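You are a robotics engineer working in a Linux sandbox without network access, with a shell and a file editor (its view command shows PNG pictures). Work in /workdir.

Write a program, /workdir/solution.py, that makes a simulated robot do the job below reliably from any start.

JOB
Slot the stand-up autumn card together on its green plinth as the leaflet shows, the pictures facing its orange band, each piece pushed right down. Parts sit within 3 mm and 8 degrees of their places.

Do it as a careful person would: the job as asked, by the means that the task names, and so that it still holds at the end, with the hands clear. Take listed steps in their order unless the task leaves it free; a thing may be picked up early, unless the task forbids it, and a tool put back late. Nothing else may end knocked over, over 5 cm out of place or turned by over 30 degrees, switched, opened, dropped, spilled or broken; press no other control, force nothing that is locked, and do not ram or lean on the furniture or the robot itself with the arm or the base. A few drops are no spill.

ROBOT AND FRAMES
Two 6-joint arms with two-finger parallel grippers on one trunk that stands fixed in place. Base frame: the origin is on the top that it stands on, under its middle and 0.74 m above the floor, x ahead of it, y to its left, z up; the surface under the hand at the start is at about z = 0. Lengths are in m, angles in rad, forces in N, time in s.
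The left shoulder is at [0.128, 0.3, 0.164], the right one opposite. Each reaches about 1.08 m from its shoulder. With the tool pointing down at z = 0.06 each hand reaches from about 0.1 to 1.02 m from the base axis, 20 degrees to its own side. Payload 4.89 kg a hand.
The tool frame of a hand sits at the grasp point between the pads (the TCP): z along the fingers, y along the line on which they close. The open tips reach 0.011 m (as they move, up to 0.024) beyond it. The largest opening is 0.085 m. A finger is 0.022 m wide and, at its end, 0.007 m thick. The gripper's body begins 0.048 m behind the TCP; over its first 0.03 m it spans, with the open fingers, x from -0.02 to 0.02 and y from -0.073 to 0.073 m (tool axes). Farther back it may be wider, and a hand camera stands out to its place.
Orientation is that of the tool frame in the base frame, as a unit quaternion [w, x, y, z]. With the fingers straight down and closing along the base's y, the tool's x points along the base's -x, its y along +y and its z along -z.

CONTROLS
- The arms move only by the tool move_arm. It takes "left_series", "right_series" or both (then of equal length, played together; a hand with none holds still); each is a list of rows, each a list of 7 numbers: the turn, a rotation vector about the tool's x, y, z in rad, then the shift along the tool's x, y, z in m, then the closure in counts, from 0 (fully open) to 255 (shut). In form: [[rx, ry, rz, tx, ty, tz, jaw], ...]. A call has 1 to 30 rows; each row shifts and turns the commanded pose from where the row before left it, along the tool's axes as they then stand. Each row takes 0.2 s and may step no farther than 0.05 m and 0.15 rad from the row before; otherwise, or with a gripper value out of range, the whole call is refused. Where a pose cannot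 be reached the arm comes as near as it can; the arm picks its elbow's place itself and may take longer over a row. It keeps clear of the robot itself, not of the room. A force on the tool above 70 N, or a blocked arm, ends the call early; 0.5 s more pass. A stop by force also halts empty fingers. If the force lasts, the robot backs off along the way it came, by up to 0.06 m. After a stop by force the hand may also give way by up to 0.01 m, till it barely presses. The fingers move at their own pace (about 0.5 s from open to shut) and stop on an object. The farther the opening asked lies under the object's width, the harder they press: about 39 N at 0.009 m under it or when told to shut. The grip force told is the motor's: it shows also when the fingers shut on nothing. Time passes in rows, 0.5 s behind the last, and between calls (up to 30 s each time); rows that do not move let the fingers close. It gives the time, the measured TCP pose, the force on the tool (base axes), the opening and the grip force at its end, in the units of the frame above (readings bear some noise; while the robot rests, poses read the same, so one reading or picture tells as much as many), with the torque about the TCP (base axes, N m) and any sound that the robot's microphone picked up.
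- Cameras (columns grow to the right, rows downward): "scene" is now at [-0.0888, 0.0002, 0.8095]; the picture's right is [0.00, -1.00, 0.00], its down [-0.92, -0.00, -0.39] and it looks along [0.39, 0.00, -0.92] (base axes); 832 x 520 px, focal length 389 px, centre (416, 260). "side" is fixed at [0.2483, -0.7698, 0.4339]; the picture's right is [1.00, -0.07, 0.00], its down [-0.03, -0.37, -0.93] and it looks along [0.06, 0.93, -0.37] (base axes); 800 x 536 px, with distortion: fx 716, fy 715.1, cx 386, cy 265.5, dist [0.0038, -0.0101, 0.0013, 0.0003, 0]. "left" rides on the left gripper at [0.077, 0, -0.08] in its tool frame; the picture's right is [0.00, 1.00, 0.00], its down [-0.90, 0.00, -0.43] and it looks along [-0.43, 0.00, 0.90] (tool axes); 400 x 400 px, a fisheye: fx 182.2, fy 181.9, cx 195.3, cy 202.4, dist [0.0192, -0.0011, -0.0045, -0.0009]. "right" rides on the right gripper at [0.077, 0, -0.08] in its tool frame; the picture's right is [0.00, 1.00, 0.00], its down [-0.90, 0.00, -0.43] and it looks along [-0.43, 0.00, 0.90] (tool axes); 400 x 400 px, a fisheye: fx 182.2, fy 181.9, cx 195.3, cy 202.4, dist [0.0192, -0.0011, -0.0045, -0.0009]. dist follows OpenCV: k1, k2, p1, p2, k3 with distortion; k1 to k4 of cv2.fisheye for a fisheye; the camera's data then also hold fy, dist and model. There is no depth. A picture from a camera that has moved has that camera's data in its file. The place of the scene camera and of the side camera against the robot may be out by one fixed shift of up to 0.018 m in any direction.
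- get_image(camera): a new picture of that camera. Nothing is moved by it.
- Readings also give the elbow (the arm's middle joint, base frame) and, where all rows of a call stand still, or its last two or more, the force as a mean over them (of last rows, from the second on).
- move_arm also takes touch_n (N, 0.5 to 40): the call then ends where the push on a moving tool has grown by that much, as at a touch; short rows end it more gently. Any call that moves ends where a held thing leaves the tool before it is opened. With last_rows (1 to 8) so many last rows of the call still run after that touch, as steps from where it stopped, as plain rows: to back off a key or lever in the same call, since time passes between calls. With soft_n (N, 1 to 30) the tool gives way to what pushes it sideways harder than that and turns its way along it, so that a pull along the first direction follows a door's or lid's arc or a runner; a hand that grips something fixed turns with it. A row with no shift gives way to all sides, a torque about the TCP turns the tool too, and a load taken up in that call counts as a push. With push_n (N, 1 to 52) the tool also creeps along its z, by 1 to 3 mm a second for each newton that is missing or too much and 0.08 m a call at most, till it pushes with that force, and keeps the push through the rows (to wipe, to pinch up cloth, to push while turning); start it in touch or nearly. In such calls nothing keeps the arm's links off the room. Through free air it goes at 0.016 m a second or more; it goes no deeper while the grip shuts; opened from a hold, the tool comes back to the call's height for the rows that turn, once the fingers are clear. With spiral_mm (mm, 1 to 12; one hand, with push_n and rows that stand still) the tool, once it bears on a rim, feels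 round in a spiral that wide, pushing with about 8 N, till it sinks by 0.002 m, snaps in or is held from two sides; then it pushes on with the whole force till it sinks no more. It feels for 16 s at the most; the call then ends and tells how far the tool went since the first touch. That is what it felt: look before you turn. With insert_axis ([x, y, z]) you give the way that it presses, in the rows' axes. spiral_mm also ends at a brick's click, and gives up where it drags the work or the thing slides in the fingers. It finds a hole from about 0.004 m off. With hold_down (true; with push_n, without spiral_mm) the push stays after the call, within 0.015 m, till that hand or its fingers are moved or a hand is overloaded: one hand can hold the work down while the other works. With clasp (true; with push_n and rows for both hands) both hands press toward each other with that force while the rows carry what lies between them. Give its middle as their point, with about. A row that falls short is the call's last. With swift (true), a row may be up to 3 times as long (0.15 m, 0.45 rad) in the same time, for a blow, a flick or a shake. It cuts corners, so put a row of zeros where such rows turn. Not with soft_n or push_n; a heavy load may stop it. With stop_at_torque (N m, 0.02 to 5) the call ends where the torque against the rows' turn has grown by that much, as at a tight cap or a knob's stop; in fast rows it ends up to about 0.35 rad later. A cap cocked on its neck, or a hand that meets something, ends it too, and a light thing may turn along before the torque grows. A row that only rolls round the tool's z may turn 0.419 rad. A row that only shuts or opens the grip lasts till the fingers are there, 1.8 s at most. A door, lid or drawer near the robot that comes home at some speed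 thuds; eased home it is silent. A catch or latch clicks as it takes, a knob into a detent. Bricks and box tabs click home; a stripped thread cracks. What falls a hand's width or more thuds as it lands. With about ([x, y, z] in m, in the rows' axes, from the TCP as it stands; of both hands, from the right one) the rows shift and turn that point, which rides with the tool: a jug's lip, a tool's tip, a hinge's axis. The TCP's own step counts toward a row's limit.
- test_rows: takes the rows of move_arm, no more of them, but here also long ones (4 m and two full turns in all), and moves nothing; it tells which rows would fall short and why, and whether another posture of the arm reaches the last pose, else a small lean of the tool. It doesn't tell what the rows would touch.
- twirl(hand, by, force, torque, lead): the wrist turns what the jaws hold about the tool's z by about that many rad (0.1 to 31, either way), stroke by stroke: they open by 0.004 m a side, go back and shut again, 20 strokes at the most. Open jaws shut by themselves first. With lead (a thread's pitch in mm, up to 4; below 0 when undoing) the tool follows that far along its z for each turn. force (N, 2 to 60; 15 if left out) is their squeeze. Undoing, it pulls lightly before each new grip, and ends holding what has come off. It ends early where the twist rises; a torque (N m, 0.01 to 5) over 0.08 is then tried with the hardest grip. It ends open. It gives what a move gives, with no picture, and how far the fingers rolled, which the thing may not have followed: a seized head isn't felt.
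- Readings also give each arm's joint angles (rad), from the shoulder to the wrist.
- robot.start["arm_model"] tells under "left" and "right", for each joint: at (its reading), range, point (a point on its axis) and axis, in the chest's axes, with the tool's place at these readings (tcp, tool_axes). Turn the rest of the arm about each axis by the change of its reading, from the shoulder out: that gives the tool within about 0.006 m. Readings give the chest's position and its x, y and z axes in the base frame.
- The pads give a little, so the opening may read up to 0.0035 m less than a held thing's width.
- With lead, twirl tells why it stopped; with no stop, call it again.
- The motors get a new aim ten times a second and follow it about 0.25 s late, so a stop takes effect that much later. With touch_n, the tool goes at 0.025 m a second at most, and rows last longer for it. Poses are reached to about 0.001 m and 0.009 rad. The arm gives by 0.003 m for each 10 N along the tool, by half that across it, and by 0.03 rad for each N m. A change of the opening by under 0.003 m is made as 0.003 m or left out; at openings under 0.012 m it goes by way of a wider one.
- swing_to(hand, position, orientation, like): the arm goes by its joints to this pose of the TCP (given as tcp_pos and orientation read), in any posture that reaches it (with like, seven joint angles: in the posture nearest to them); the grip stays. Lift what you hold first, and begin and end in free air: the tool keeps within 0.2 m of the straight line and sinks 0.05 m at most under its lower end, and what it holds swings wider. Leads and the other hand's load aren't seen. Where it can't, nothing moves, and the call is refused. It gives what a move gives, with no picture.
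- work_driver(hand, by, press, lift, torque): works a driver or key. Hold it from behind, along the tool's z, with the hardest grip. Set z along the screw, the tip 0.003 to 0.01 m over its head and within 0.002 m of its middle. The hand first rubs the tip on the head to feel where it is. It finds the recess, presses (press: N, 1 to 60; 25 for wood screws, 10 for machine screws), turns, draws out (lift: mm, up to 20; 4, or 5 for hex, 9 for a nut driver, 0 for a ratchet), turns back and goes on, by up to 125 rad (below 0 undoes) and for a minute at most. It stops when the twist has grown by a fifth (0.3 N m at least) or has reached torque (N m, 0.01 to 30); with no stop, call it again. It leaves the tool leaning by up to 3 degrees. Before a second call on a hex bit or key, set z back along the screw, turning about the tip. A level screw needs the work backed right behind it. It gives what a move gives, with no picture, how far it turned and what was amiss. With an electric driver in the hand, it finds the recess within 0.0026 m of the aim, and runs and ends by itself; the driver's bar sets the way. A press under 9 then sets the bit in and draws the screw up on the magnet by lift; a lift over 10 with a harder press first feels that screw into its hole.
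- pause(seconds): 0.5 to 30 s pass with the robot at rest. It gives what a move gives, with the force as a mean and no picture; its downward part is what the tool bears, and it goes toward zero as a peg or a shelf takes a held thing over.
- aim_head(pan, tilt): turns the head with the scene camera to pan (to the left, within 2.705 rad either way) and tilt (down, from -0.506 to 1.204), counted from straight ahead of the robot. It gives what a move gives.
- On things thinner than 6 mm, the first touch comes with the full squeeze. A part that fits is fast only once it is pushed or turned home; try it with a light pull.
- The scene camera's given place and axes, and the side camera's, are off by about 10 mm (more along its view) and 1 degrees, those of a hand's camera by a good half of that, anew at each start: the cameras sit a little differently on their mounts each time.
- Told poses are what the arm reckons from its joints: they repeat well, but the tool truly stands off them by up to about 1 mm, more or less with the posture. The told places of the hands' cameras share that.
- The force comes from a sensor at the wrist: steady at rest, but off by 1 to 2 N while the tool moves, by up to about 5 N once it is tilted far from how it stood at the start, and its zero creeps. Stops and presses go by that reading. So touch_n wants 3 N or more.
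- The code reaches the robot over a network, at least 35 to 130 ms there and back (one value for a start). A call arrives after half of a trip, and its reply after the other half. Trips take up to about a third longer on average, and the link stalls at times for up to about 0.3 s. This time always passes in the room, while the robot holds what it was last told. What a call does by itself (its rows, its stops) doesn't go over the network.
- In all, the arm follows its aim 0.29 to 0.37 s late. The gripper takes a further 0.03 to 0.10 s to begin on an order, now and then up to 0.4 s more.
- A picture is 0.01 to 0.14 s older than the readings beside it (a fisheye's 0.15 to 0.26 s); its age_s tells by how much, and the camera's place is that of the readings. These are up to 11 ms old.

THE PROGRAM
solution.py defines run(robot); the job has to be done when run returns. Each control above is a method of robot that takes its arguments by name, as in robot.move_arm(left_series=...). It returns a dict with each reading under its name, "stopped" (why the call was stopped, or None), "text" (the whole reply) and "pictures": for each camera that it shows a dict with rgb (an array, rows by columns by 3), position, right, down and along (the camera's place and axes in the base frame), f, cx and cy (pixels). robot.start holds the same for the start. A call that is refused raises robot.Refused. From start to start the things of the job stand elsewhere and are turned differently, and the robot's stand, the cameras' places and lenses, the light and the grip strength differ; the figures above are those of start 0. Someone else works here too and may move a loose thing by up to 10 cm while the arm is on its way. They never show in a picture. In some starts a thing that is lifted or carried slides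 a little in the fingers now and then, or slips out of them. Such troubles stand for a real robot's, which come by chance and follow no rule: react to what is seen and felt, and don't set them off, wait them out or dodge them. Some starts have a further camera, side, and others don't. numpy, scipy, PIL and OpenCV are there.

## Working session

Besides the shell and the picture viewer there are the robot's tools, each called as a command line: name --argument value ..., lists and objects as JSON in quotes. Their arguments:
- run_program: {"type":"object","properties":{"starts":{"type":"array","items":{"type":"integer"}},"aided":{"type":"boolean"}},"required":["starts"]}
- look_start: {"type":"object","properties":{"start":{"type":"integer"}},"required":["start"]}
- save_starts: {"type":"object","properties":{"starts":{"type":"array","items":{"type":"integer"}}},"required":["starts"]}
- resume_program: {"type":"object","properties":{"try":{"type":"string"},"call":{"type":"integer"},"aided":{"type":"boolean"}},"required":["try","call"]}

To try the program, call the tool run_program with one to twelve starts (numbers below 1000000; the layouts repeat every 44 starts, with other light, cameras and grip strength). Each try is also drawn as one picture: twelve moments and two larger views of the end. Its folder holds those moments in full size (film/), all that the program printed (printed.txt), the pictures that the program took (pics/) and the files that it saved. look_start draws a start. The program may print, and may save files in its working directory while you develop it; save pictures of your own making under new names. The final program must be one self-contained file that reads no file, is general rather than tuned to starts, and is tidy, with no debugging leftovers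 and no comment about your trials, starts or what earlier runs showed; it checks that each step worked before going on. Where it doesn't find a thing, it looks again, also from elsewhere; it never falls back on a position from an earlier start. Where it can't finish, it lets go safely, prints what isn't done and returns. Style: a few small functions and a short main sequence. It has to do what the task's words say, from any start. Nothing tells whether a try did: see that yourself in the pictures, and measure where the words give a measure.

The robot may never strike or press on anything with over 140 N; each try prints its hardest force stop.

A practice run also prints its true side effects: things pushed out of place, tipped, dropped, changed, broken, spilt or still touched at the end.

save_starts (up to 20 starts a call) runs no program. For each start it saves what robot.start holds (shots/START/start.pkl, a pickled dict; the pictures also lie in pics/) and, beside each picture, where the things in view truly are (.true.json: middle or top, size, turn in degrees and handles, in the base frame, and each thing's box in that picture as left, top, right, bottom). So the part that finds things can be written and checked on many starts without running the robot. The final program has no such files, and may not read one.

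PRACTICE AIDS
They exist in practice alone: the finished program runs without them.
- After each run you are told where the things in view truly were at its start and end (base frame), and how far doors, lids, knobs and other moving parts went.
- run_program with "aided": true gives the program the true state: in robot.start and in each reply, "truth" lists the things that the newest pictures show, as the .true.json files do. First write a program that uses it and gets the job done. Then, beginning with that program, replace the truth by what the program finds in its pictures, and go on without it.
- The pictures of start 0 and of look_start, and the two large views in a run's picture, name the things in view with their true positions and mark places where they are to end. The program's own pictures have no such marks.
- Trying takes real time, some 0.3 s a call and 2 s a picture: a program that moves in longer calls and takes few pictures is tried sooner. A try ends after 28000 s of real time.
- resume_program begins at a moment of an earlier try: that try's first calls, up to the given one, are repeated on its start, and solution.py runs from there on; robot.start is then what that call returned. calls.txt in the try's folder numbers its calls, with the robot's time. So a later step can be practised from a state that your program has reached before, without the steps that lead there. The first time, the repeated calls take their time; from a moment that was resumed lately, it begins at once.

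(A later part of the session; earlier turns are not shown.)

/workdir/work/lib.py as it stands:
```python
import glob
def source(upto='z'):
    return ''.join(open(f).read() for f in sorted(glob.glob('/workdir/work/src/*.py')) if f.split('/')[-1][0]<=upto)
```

```bash
cd /workdir/work; ls; wc -l src/*; cat final.py build.py ed.py
```

```text
a.png
aid.py
avg.png
b.png
base.py
build.py
cal1.py
cal2.py
cal6.pkl
cam.py
common.py
dd.py
e1.py
e2.py
e3.py
ed.py
exp1.py
exp2.py
exp3.py
exp4.py
exp5.py
exp6.py
exp7.py
exp8.py
fake.py
feas.py
final.py
fit.py
gt016.pkl
kin.py
lib.py
loose1.py
loose2.py
montage.py
off.py
probe.py
run1.py
run2.py
scene0.png
scene1.png
scene2.png
scene3.png
side0.png
side1.png
side2.png
side3.png
sil.py
smoke.py
spy.py
src
src_v1
src_v2
src_v3
t1.py
t10.py
t11.py
t12.py
t13.py
t14.py
t15.py
t16.py
t17.py
t18.py
t19.py
t2.py
t20.py
t21.py
t22.py
t23.py
t24.py
t25.py
t26.py
t27.py
t28.py
t29.py
t3.py
t30.py
t31.py
t32.py
t33.py
t34.py
t35.py
t36.py
t4.py
t5.py
t6.py
t7.py
t8.py
t9.py
x1.py
x2.py
x3.py
x4.py
x5.py
x6.py
x7.py
x8.py
x9.py
   94 src/a_geo.py
  104 src/b_kit.py
   96 src/c_kin.py
  254 src/d_arm.py
  246 src/e_see.py
  212 src/f_find.py
  225 src/f_loose.py
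  175 src/g_plan.py
  293 src/h_fit.py
   90 src/i_run.py
 1789 total
# builds the final single file: the sources without their notes
import re,sys; sys.path.insert(0,'/workdir/work')
from lib import source
s=''.join(l for l in source().splitlines(True) if not re.match(r'\s*note\(',l))
s=re.sub(r'\n{4,}','\n\n\n',s); s=re.sub(r'([^\n])\n{1,2}(# -----)',r'\1\n\n\n\2',s).rstrip()+'\n'
assert not re.search(r'\bnote\(|\bG\[',s)
compile(s,'solution.py','exec'); open(sys.argv[1] if len(sys.argv)>1 else '/workdir/solution.py','w').write(s)
print(len(s.splitlines()),'lines; long:',[i+1 for i,l in enumerate(s.splitlines()) if len(l)>120])
import sys; sys.path.insert(0,'/workdir/work')
from lib import source
upto=sys.argv[1]; s=source(upto)
for f in sys.argv[2:]: s+='\n\n'+open('/workdir/work/'+f).read()
open('/workdir/solution.py','w').write(s); compile(s,'solution.py','exec'); print(len(s.splitlines()),'lines')
def sub(f,old,new,n=1):
    f='/workdir/work/src/'+f+'.py'; s=open(f).read(); assert s.count(old)>=1,(f,old); open(f,'w').write(s.replace(old,new) if n==0 else s.replace(old,new,n))
def cut(f,a,b,new):
    f='/workdir/work/src/'+f+'.py'; s=open(f).read(); i=s.index(a); j=s.index(b,i) if b else len(s); open(f,'w').write(s[:i]+new+s[j:])
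```

```bash
cd /workdir/work; cat src/i_run.py
```

```text
# ---------------------------------------------------------------- the job

def lift_clear(bench):
    """Notes a piece that has left its hand, and lifts the hands clear of the kit."""
    for arm in bench.arms.values():
        arm.reading = arm.robot.pause(seconds=0.5)
        if arm.piece and not holds(arm):
            arm.piece.lost, arm.piece.slipped = arm.pose @ np.linalg.inv(arm.hold), True
            arm.piece = None
        if not arm.piece:
            arm.grip(max(arm.opening, AJAR))
        for height in (0.3, 0.24, 0.18):
            pose = moved(arm.pose, (height - arm.pose[2, 3]) * Z)
            if height > arm.pose[2, 3] and arm.stance(pose).leeway(bench, NOTHING) > 0:
                arm.go(pose)


def take_stock(bench):
    """Finds the boards and every piece, and checks those that are on the plinth."""
    lift_clear(bench)
    find_boards(bench)
    for arm in bench.arms.values():
        calibrate(bench, arm, bench.plinth)
    if any(piece.lost is None for piece in bench.missing):
        search_holders(bench)
    for arm, holder in itertools.product(bench.arms.values(), bench.holders):
        calibrate(bench, arm, holder)
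    check_card(bench)
    for piece in bench.missing:
        find_fallen(bench, piece)


def assemble(bench):
    """Fits the remaining pieces in the leaflet's order."""
    if slide_plinth(bench):
        take_stock(bench)
    for piece in bench.pieces:
        for _ in range(12):
            if not piece.fitted:
                advance(bench, piece)
        if not piece.fitted:
            raise Trouble(f"the {piece.name} did not go into its place")


def unfold(bench):
    """Draws both hands back from the leaflet and brings them to rest."""
    for arm in bench.arms.values():
        rise(arm, 0.38 - arm.pose[2, 3])
        arm.go(moved(arm.pose, min(0, 0.45 - arm.pose[0, 3]) * X))
    for arm in bench.arms.values():
        go_round(bench, arm, resting_pose(arm.side, BEARINGS[0]))


def withdraw(bench):
    """Sets down what a hand still holds, and brings both hands to rest."""
    for arm in bench.arms.values():
        if arm.piece:
            arm.feel(moved(arm.pose, -arm.pose[2, 3] * Z), stride=0.004)
            arm.piece = None
            arm.grip(arm.opening + AJAR)
    lift_clear(bench)
    for arm in sorted(bench.arms.values(), key=lambda arm: -overreach(arm, [arm.pose])):
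        if arm.pose[2, 3] < 0.35:
            travel(bench, arm, resting_pose(arm.side, BEARINGS[0]))


def attempt(robot, step, bench):
    """Runs a step. Returns whether it worked."""
    try:
        step(bench)
    except (Trouble, robot.Refused) as trouble:
        print(trouble)
        note("TROUBLE", G["n"], trouble)
        return False
    return True


def run(robot):
    bench = Bench(robot)
    attempt(robot, unfold, bench)
    while not bench.overdue:
        if attempt(robot, take_stock, bench):
            if all(piece.fitted for piece in bench.pieces):
                break
            attempt(robot, assemble, bench)
    attempt(robot, withdraw, bench)
    left = [piece.name for piece in bench.pieces if not piece.fitted]
    print(f"Not fitted: {', '.join(left)}." if left else "The card stands on its plinth.")
```

```bash
cd /workdir/work; cat src/a_geo.py src/b_kit.py src/c_kin.py src/d_arm.py
```

```text
"""Slots the stand-up autumn card together on its plinth, in the order of the leaflet."""
import copy
import functools
import itertools
import operator

import cv2
import numpy as np
from scipy.ndimage import gaussian_filter, gaussian_filter1d
from scipy.optimize import differential_evolution, least_squares
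from scipy.spatial.distance import cdist
from scipy.spatial.transform import Rotation

X, Y, Z = np.eye(3)
NOTHING = np.empty((0, 4))
FIRST = operator.itemgetter(0)


class Trouble(Exception):
    """A step did not work."""


# ---------------------------------------------------------------- poses (4 x 4 matrices)

def frame(at=(0, 0, 0), turn=(0, 0, 0)):
    pose = np.eye(4)
    pose[:3, :3] = Rotation.from_rotvec(turn).as_matrix()
    pose[:3, 3] = at
    return pose


def frames(at, turns):
    poses = np.tile(np.eye(4), (len(at), 1, 1))
    poses[:, :3, :3], poses[:, :3, 3] = turns.as_matrix(), at
    return poses


def axes_frame(at, x, z):
    pose = np.eye(4)
    pose[:3] = np.stack([x, np.cross(z, x), z, at], 1)
    return pose


def moved(pose, shift):
    return frame(shift) @ pose


def apply(pose, points):
    """The points carried along by a pose, or by each of a stack of poses."""
    return points @ np.swapaxes(pose[..., :3, :3], -1, -2) + (pose[:3, 3] if pose.ndim == 2 else pose[:, None, :3, 3])


def between(a, b):
    """Turn and shift that lead from pose a to pose b, in the axes of a."""
    step = np.linalg.inv(a) @ b
    return Rotation.from_matrix(step[:3, :3]).as_rotvec(), step[:3, 3]


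def distance(a, b):
    """How far apart two poses are, a turn counted at 0.1 m from its axis."""
    turn, shift = between(a, b)
    return np.hypot(np.linalg.norm(shift), 0.1 * np.linalg.norm(turn))


def line_to(a, b, stride=0.04):
    turn, shift = between(a, b)
    count = int(max(np.linalg.norm(shift) / stride, np.linalg.norm(turn) / 0.14)) + 1
    return [a @ frame(shift * t, turn * t) for t in np.arange(1, count + 1) / count]


def dot(a, b):
    return np.einsum("...i,...i", a, b)


def norm(v):
    return np.sqrt(dot(v, v))


def unit(v):
    return v / (norm(v)[..., None] + 1e-12)


def few(rows, count):
    return rows[::max(1, len(rows) // count)]


def in_parts(function, rows, size=10000):
    """The function of many rows, worked out part by part to save memory."""
    return np.concatenate([function(rows[first:first + size]) for first in range(0, len(rows), size)])


def pointing_down(at, yaw=0.0, pitch=0.0):
    return frame(at, yaw * Z) @ frame(turn=(np.pi + pitch) * Y)



# ---------------------------------------------------------------- the kit
# Boards and pieces have x to the right, y to the back and z up, seen from their front.

THICK, SEAT, SLOT_DEPTH, GRID = 0.003, 0.004, 0.01, 0.005


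def outline(right, left=None):
    """A closed outline (m) from its right and left side, each given from below as x, z, x, z ... (mm)."""
    right, left = (np.reshape(side, (-1, 2)) / 1000 for side in (right, left or right))
    return np.vstack([right, left[::-1] * [-1, 1]])


FOOT = [9, 0, 11, 3, 11, 10, 14, 10, 14, 17.7]
OUTLINES = {
    "acorn": outline(FOOT + [7.7, 17.7, 11.2, 23.7, 12.6, 31, 11.7, 38, 6, 43, 2.5, 44.5, 0.5, 48],
                     FOOT + [10.8, 17.7, 12.6, 23.7, 12.8, 31, 10.7, 37.5, 5, 43.5, 2, 45]),
    "pumpkin": outline(FOOT + [19, 21.5, 22.3, 27.5, 22.9, 33, 21, 39.5, 16.5, 44, 10, 46, 4, 46, 4, 52.5]),
    "toadstool": outline(FOOT + [6.5, 17.7, 6.5, 30.2, 19.6, 30.2, 19.4, 34, 17.3, 41, 13, 47, 7, 50.8, 2, 52]),
    "birch": outline(FOOT + [4, 17.7, 4, 29, 17.4, 31.7, 23.5, 36.6, 24.7, 41.2, 21, 43, 24, 47, 24, 52, 20, 54, 22, 61,
                             22, 64.3, 17, 64.3, 17, 69.6, 14.2, 73.6, 12.7, 79.5, 10.5, 82, 3.7, 77.5],
                     FOOT + [4, 17.7, 4, 28, 7.7, 28.7, 14, 35.6, 21, 46.3, 24.7, 58, 23, 61.3, 15.2, 59, 15.6, 72,
                             13.7, 73.4, 9, 71.5, 7, 78.5]),
    "maple": outline(FOOT + [4, 17.7, 4, 29.7, 8.2, 28.8, 17, 30.7, 21, 34, 20.6, 38.2, 24.8, 41.3, 28.3, 51.3, 21, 56.4,
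                             21, 62.5, 18, 66.4, 16, 76, 14, 77.3, 1, 75],
                     FOOT + [4, 17.7, 4, 32, 6, 34.4, 13, 34.5, 20.7, 37.4, 24.8, 43.6, 25.2, 48.6, 28.3, 58, 22.3, 59.6,
                             20.7, 67.4, 17, 69.3, 12, 74.7, 3.3, 70]),
    "beech": outline(FOOT + [4, 17.7, 4, 35.8, 11, 41.3, 16.3, 49, 17.8, 58, 16, 68.4, 11.2, 75.5, 4, 84],
                     FOOT + [4, 17.7, 4, 28.5, 6, 28.5, 13.4, 41, 17.3, 52, 17.8, 59, 16, 67.4, 11.4, 74]),
    "backdrop": outline([48, 0, 50, 3, 50, 10, 95, 10, 95, 95, 83.7, 95, 81.7, 92, 81.7, 60, 78.3, 60, 78.3, 92, 76.3, 95]),
    "tree": outline([0, 50.6, 1.7, 50.6, 1.7, 3, 3.7, 0, 25, 0, 25, 90, 6, 110, -3, 116],
                    [1.7, 50.6, 1.7, 3, 3.7, 0, 36, 0, 36, 116, 27.7, 116, 25.7, 113, 25.7, 102, 22.3, 102, 22.3, 113,
                     20.3, 116]),
    "banner": outline([76.3, 0, 78.3, 3, 78.3, 12, 81.7, 12, 81.7, 3, 83.7, 0, 98, 0, 93, 15, 98, 30]),
}

# Colours as the mean of log(red / green) and log(green / blue), and their spread. Only the trees' backs are printed.
PLAIN = (0.08, 0.13, 0.02)
TINTS = {"acorn": (0.27, 0.47, 0.22), "pumpkin": (0.48, 0.66, 0.27), "toadstool": (0.52, 0.17, 0.38),
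         "birch": (0.18, 0.9, 0.38), "maple": (0.68, 0.2, 0.36), "beech": (-0.15, 0.58, 0.19),
         "backdrop": (0.26, 0.42, 0.04), "tree": (0.06, 0.52, 0.34), "banner": (0.15, 0.13, 0.12)}

# The leaflet's steps: piece, its place on the plinth, its turn there, and the height at which its foot meets its slot.
STEPS = [("acorn", (-0.072, -0.047, SEAT), 0, 0.014), ("acorn", (0.072, -0.047, SEAT), 0, 0.014),
         ("pumpkin", (-0.026, -0.047, SEAT), 0, 0.014), ("toadstool", (0.026, -0.047, SEAT), 0, 0.014),
         ("birch", (-0.055, -0.01, SEAT), 0, 0.014), ("maple", (0, -0.01, SEAT), 0, 0.014),
         ("beech", (0.055, -0.01, SEAT), 0, 0.014), ("backdrop", (0, 0.043, SEAT), 0, 0.014),
         ("tree", (-0.08, 0.043, 0.014), np.pi / 2, 0.099), ("tree", (0.08, 0.043, 0.014), np.pi / 2, 0.099),
         ("banner", (0, 0.019, 0.104), 0, 0.13)]


class Board:
    """The plinth or a holder: a flat block with slots (x, y, length) along its x."""

    def __init__(self, name, size, top, slots):
        self.name, self.size, self.top, self.slots = name, np.array(size), top, slots
        self.pose, self.searched, self.facing = None, name == "plinth", 0.0
        self.corners = np.array([(x * size[0] / 2, y * size[1] / 2, 0) for x in (-1, 1) for y in (-1, 1)])


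class Piece:
    """A cut-out; its origin is at its foot. It stands on a board, at a place in that board's frame."""

    def __init__(self, name, goal, turn, entry):
        self.name, self.goal, self.entry = name, frame(goal, turn * Z), entry
        self.outline = OUTLINES[name]
        self.height = self.outline[:, 1].max()
        self.board = self.place = self.lost = None
        self.slipped, self.vain_searches = False, 0
        low, high = self.outline.min(0) + 0.004, self.outline.max(0) - 0.004
        xs, zs = (np.linspace(a, b, int((b - a) / 0.012) + 2) for a, b in zip(low, high))
        self.balls = np.array([(x, 0, z, 0.005) for x in xs for z in zs if self.inside(x, z) > -0.003])
        self.face = np.array([(x, 0, z) for x in np.arange(-0.1, 0.1, GRID) for z in np.arange(0, 0.12, GRID)
                              if self.inside(x, z) > 0.0025])
        self.centre = self.face.mean(0)
        self.tints = TINTS[name], TINTS[name] if name == "tree" else PLAIN
        sides = zip(self.outline, np.roll(self.outline, -1, 0) - self.outline)
        self.rim = np.array([(x, 0, z, *unit(np.insert(side, 1, 0))) for corner, side in sides
                             for count in [round(np.linalg.norm(side) / 0.003)] for k in range(count)
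                             for x, z in [corner + side * (k + 0.5) / count]])

    def inside(self, x, z):
        """How far the point lies within the outline."""
        return cv2.pointPolygonTest(self.outline.astype(np.float32) * 1000, (x * 1000, z * 1000), True) / 1000

    @property
    def pose(self):
        return self.board.pose @ self.place

    @property
    def fitted(self):
        return self.place is self.goal

    def leave(self):
        """Notes that the piece is no longer at its place."""
        self.lost, self.board, self.place = self.pose, None, None


def make_boards():
    slots = [(0, 0.043, 0.1006)] + [(x, y, 0.0226) for _, (x, y, _), _, _ in STEPS[:7]]
    return [Board("plinth", (0.21, 0.14), 0.014, slots),
            Board("small holder", (0.156, 0.184), 0.015, [(0, y, 0.146) for y in (-0.07, 0, 0.07)]),
            Board("large holder", (0.23, 0.224), 0.015, [(0, y, 0.22) for y in (-0.09, -0.03, 0.03, 0.09)])]

# ---------------------------------------------------------------- the robot's body

SHOULDER = np.array([0.06, -0.42, 0.164])
UPPER, FORE, OFFSET, WRIST, HAND = 0.425, 0.392, 0.134, 0.1, 0.242
JOINT_LOW = np.array([-2.9, -1.6, 0.25, -1.1, 0.3, -3.02])
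JOINT_HIGH = np.array([2.9, 1.9, 2.82, 4.7, 2.85, 3.02])
MIRROR = {"left": np.array([1, -1, 1]), "right": np.array([1, 1, 1])}
TIP = 0.024
LENS = axes_frame([0.077, 0, -0.08], Y, np.array([-0.4305, 0, 0.9026]))


def joints_for(side, pose):
    """Joint angles that reach the pose with the elbow up, or None."""
    x, z, at = (pose[:3, i] * MIRROR[side] for i in (0, 2, 3))
    wrist = at - HAND * z - SHOULDER
    radius = np.hypot(*wrist[:2])
    if radius <= OFFSET:
        return None
    pan = np.arctan2(wrist[1], wrist[0]) - np.arcsin(OFFSET / radius)
    out, across = np.array([[np.cos(pan), np.sin(pan), 0], [-np.sin(pan), np.cos(pan), 0]])
    link = unit(np.cross(z, across))
    u, v = (wrist - WRIST * link) @ out, (wrist - WRIST * link)[2]
    bend = (u * u + v * v - UPPER ** 2 - FORE ** 2) / (2 * UPPER * FORE)
    if abs(bend) > 1:
        return None
    elbow = np.arccos(bend)
    lift = np.arctan2(u, v) - np.arctan2(FORE * np.sin(elbow), UPPER + FORE * bend)
    return np.array([pan, lift, elbow, lift + elbow + np.arctan2(link[2], link @ out),
                     np.arccos(z @ across), np.arctan2(np.cross(x, link) @ z, -link @ x)])


def rod(a, b, radius, count):
    """A rod as a row of balls (x, y, z, radius)."""
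    return np.c_[np.linspace(a, b, count), np.full(count, radius)]


def arm_balls():
    """Balls round shoulder, upper arm, elbow, forearm and wrist, as weights of the arm's six directions."""
    up, across, upper, fore, link, ahead = np.eye(6)
    elbow = UPPER * upper
    first = elbow + FORE * fore
    second = first + OFFSET * across
    third = second + WRIST * link
    return np.vstack([rod(-0.13 * up, 0.02 * up, 0.065, 4), rod(0.05 * across, 0.155 * across, 0.062, 4),
                      rod(0.138 * across + 0.05 * upper, elbow + 0.138 * across, 0.052, 10),
                      rod(elbow + 0.02 * across, elbow + 0.15 * across, 0.06, 4),
                      rod(elbow + 0.06 * fore, first, 0.042, 9), rod(first - 0.015 * across, second, 0.042, 5),
                      rod(second - 0.01 * link, third, 0.042, 4),
                      rod(third - 0.02 * ahead, third + 0.12 * ahead, 0.042, 5)])


ARM_BALLS, ROOT, FOREARM_END = arm_balls(), 18, 31


def posture(side, q):
    """The tool's pose and the balls round the arm at these joint angles."""
    out, across = np.array([[np.cos(q[0]), np.sin(q[0]), 0], [-np.sin(q[0]), np.cos(q[0]), 0]])
    upper, fore, link, normal = (np.sin(a) * out + np.cos(a) * Z for a in
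                                 (q[1], q[1] + q[2], q[1] + q[2] - q[3] + np.pi / 2, q[1] + q[2] - q[3] + np.pi))
    z = np.cos(q[4]) * across + np.sin(q[4]) * normal
    x = -np.cos(q[5]) * link - np.sin(q[5]) * (np.cos(q[4]) * normal - np.sin(q[4]) * across)
    at = SHOULDER + UPPER * upper + FORE * fore + OFFSET * across + WRIST * link + HAND * z
    centres = SHOULDER + ARM_BALLS[:, :6] @ [Z, across, upper, fore, link, z]
    return axes_frame(*(v * MIRROR[side] for v in (at, x, z))), np.c_[centres * MIRROR[side], ARM_BALLS[:, 6]]


def tip_reach(opening):
    """How far the fingertips stand beyond the tool point at this opening."""
    return TIP - 0.013 * (opening / 0.085) ** 2.5


@functools.cache
def hand_balls(opening):
    """Balls round the gripper and its camera, in the tool frame."""
    half, tip = opening / 2, tip_reach(opening)
    finger = [(x, half + y, tip - z, r) for x in (-0.006, 0.006)
              for y, z, r in ((0.003, 0.005, 0.005), (0.005, 0.016, 0.007), (0.008, 0.03, 0.009))]
    finger += [(0, half + 0.013, tip - 0.046, 0.016), (0, 0.032 + half * 0.55, tip - 0.063, 0.016),
               (0, 0.04 + half * 0.3, -0.065, 0.02)]
    body = [(0, 0, -0.09, 0.042), (0.05, 0, -0.11, 0.02), (0.082, 0, -0.092, 0.025)]
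    return np.vstack([finger, np.array(finger) * [1, -1, 1, 1], body])


def carry_balls(pose, balls):
    return np.c_[apply(pose, balls[:, :3]), balls[:, 3]]


def gap(a, b):
    return (cdist(a[:, :3], b[:, :3]) - a[:, 3:] - b[:, 3]).min() if len(a) and len(b) else np.inf


MAST = np.vstack([rod([0, 0, 0], [0, 0, 0.05], 0.05, 2), rod([-0.1, 0, 0.1], [0.055, 0, 0.1], 0.028, 7),
                  rod([-0.01, 0, 0.12], [-0.15, 0, 0.74], 0.022, 24),
                  rod([-0.11, -0.05, 0.81], [-0.11, 0.05, 0.81], 0.06, 3)])



# ---------------------------------------------------------------- moving

WIDE, AJAR, SHUT = 0.085, 0.024, 0.0
PATIENCE = 3000


class Arm:
    """One arm with its last readings, its camera's mount, the piece it holds and its pose on that piece."""

    def __init__(self, robot, side):
        self.robot, self.side, self.reading = robot, side, robot.start
        self.opening, self.piece, self.hold = WIDE, None, None
        self.mount, self.calibrated, self.caution = np.eye(4), False, 0.0

    def read(self, key):
        return np.array(self.reading[f"{self.side}_{key}"])

    @property
    def pose(self):
        return frame(self.read("tcp_pos"), Rotation.from_quat(self.read("orientation")[[1, 2, 3, 0]]).as_rotvec())

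    @property
    def load(self):
        return carry_balls(np.linalg.inv(self.hold), self.piece.balls) if self.piece else NOTHING

    def stance(self, pose):
        return Stance(self.side, pose, self.opening, self.load)

    def rows(self, poses):
        jaw = int(round(255 * (1 - self.opening / WIDE)))
        return [[*map(float, np.concatenate(step)), jaw] for step in map(between, [self.pose] + poses, poses)]

    def play(self, poses, **how):
        """Runs through the poses. Returns why the arm stopped early, or None."""
        rows = self.rows(poses)
        for first in range(0, len(rows), 30):
            self.reading = self.robot.move_arm(**{f"{self.side}_series": rows[first:first + 30]}, **how)
            if self.reading["stopped"]:
                return self.reading["stopped"]
        return None

    def follow(self, *legs):
        """Runs through each list of poses and halts after it. An arm that falls short keeps more room from then on."""
        for poses in legs:
            if len(poses) > 1 or distance(self.pose, poses[0]) > 0.0005:
                stopped = self.play(poses)
                if stopped or distance(self.pose, poses[-1]) > 0.008:
                    self.caution += 0 if stopped else 0.003
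                    raise Trouble(f"the {self.side} arm did not arrive: {stopped or 'out of reach'}")

    def go(self, pose, stride=0.04):
        self.follow(line_to(self.pose, pose, stride))

    def feel(self, pose, force=4, stride=0.002):
        """Goes toward the pose till it touches something. Returns whether it did."""
        return self.play(line_to(self.pose, pose, stride), touch_n=force) is not None

    def grip(self, opening):
        self.opening = opening
        self.play([self.pose] * 2)


class Bench:
    """The robot and what it knows of the kit."""

    def __init__(self, robot):
        self.arms = {side: Arm(robot, side) for side in MIRROR}
        self.boards = make_boards()
        self.table = Board("table", (0, 0), 0, [])
        self.table.pose = np.eye(4)
        self.pieces = [Piece(*step) for step in STEPS]

    @property
    def overdue(self):
        return max(arm.reading["clock"] for arm in self.arms.values()) > PATIENCE

    @property
    def plinth(self):
        return self.boards[0]

    @property
    def holders(self):
        return self.boards[1:]

    @property
    def missing(self):
        held = [arm.piece for arm in self.arms.values()]
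        return [piece for piece in self.pieces if piece.board is None and piece not in held]

    @property
    def far_side(self):
        """The leaflet stands no nearer than this."""
        return max([0.37] + [board.pose[0] @ [*corner, 1] for board in self.boards if board.pose is not None
                             for corner in board.corners]) + 0.01

    def other(self, arm):
        return next(other for other in self.arms.values() if other is not arm)

    def ground(self, points):
        """The height of the table or the board under each point."""
        heights = np.zeros(points.shape[:-1])
        for board in self.boards:
            x, y, _ = np.moveaxis(np.abs(apply(np.linalg.inv(board.pose), points)), -1, 0)
            heights[(x < board.size[0] / 2) & (y < board.size[1] / 2)] = board.top
        return heights

    def clearance(self, balls):
        """How far the balls keep from the table and the boards."""
        rooms = [balls[:, 2]] + [norm(np.maximum(np.abs(apply(np.linalg.inv(board.pose), balls[:, :3]))
                                                 - [*board.size / 2, board.top], 0)) for board in self.boards]
        return np.min(rooms - balls[:, 3])

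    def standing(self, but=None):
        """Balls round the standing pieces. The far half of a holder counts as full until it has been searched."""
        balls = [carry_balls(piece.pose, piece.balls) for piece in self.pieces if piece.board and piece is not but]
        for holder in self.holders:
            if holder.pose is not None and not holder.searched:
                tops = apply(holder.pose, [(t * length, y, 0.115) for _, y, length in holder.slots
                                           for t in np.linspace(-0.4, 0.4, 12)])
                balls += [(*top, 0.005) for top in tops if top[0] > holder.pose[0, 3]]
        return np.vstack([NOTHING] + balls)


class Stance:
    """An arm with its tool at a pose: joint angles, balls round it all, and those that the robot keeps off itself."""

    def __init__(self, side, pose, opening=AJAR, *load):
        self.side, self.q, self.balls = side, joints_for(side, pose), NOTHING
        if self.q is not None:
            links = posture(side, self.q)[1]
            self.balls = np.vstack([links, carry_balls(pose, np.vstack([hand_balls(opening), *load]))])
            self.guarded = np.vstack([links[FOREARM_END:], carry_balls(pose, hand_balls(WIDE)[:-2])])

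    def leeway(self, bench, things):
        """Spare room to the joints' ends, the robot, the things, the boards and the leaflet behind them."""
        if self.q is None:
            return -1.0
        x, _, z, radius = self.balls[FOREARM_END:].T
        behind = np.maximum((bench.far_side - x) * 0.89 + z * 0.45, np.minimum(z - 0.28, 0.63 - x))
        body = min(0.3 * np.minimum(self.q - JOINT_LOW, JOINT_HIGH - self.q).min(), gap(self.balls, MAST) - 0.01,
                   3 * (gap(self.guarded, self.balls[:ROOT]) - 0.029),
                   gap(self.balls[FOREARM_END:], self.balls[:ROOT]) - 0.015)
        return min(body - bench.arms[self.side].caution, gap(self.balls, things) - 0.004, (z - radius).min() - 0.016,
                   (behind - radius).min())


def resting_pose(side, bearing):
    at = np.array([SHOULDER[0] + 0.33 * np.cos(bearing), SHOULDER[1] + 0.33 * np.sin(bearing), 0.38])
    return pointing_down(at * MIRROR[side], bearing * MIRROR[side][1] + np.pi / 2)


BEARINGS = (0.2, -0.3, 0.6, -0.9, -1.5, -2.1)
RESTING = {side: [Stance(side, resting_pose(side, bearing), WIDE) for bearing in BEARINGS] for side in MIRROR}


def sweep_room(arm, stances, things):
    """Spare room of the shoulder, which swings low over the table, on its way to these stances."""
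    pans = [joints_for(arm.side, arm.pose)[0]] + [stance.q[0] for stance in stances]
    balls = [(*(SHOULDER + reach * np.array([-np.sin(pan), np.cos(pan), 0])) * MIRROR[arm.side], 0.062)
             for pan in np.arange(min(pans), max(pans) + 0.04, 0.08) for reach in (0.12, 0.155)]
    return gap(np.array(balls), things) - 0.004


def best_rest(bench, arm, stances, things):
    """Where the other arm is out of the way of these stances: the spare room and its pose."""
    other, balls = bench.other(arm), np.vstack([stance.balls for stance in stances])
    rests = sorted(zip(RESTING[other.side], BEARINGS),
                   key=lambda rest: distance(other.pose, resting_pose(other.side, rest[1])) > 0.02)
    best = (-np.inf, None)
    for stance, bearing in rests:
        room = min(gap(balls, stance.balls) - 0.05, sweep_room(other, [stance], things), 0.005)
        if room > best[0]:
            best = (room, resting_pose(other.side, bearing))
        if room == 0.005:
            break
    return best


def room_for(bench, arm, stances, things):
    """The least spare room at these stances, up to 5 mm."""
    room = min(stance.leeway(bench, things) for stance in stances)
    if room < -0.03:
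        return room
    return min(room, sweep_room(arm, stances, things), best_rest(bench, arm, stances, things)[0])


def is_free(bench, arm, pose):
    return room_for(bench, arm, [arm.stance(pose)], bench.standing()) > 0.002


def swing(side, a, b):
    """Poses from a to b with all joints turning evenly."""
    qa, qb = joints_for(side, a), joints_for(side, b)
    for count in itertools.count(max(1, int(np.abs(qb - qa).max() / 0.14))):
        poses = [posture(side, q)[0] for q in np.linspace(qa, qb, count + 1)]
        if all(len(line_to(p, q, 0.045)) == 1 for p, q in zip(poses, poses[1:])):
            return poses[1:]


def routes(arm, goal):
    """Ways to the goal as lists of legs: up, across and down, at growing heights and by way of a resting pose."""
    for via, height in itertools.product((None, BEARINGS[0]), (0, 0.2, 0.26, 0.32, 0.38)):
        a, b = (moved(p, max(0, height - p[2, 3]) * Z) for p in (arm.pose, goal))
        if all(joints_for(arm.side, p) is not None for p in (a, b)):
            stops = [a, b] if via is None else [a, resting_pose(arm.side, via), b]
            across = [p for pair in zip(stops, stops[1:]) for p in swing(arm.side, *pair)]
            yield line_to(arm.pose, a), across, line_to(b, goal)


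def clear_way(bench, arm, goal, room_left):
    """The legs of the lowest clear way to the goal; room_left(stances) tells how much room the other arm leaves."""
    things = bench.standing()

    def room(legs, margins):
        stances = [(arm.stance(pose), margin) for leg, margin in zip(legs, margins) for pose in leg]
        return min(room_left([stance for stance, _ in stances]),
                   *(min(stance.leeway(bench, things), gap(stance.balls[FOREARM_END:], things) - margin)
                     for stance, margin in stances))

    needed = min(room([[arm.pose, goal]], [0]), 0.002) - 0.002
    best, most = None, -np.inf
    for legs in routes(arm, goal):
        spare = room(legs, (0, 0.015, 0))
        if spare > most:
            best, most = legs, spare
        if spare >= needed:
            break
    if most < max(needed - 0.012, -0.1):
        raise Trouble(f"there is no clear way for the {arm.side} arm")
    return best


def go_round(bench, arm, goal):
    """Takes the arm to the goal while the other one stays where it is."""
    other = bench.other(arm)
    rival = other.stance(other.pose).balls
    arm.follow(*clear_way(bench, arm, goal, lambda stances: min(gap(s.balls, rival) for s in stances) - 0.05))


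def travel(bench, arm, goal, *then):
    """Takes the arm to the goal, once the other one rests clear of the way and of the poses that follow."""
    other, things, later = bench.other(arm), bench.standing(), [arm.stance(pose) for pose in then]
    legs = clear_way(bench, arm, goal, lambda stances: best_rest(bench, arm, stances + later, things)[0])
    rest = best_rest(bench, arm, [arm.stance(pose) for leg in legs for pose in leg] + later, things)[1]
    if distance(other.pose, rest) > 0.02:
        go_round(bench, other, rest)
    arm.follow(*legs)


def view_pose(at, yaw):
    """The pose of a hand that points down and has its camera at this point."""
    return pointing_down(at, yaw) @ frame(-LENS[:3, 3])
```

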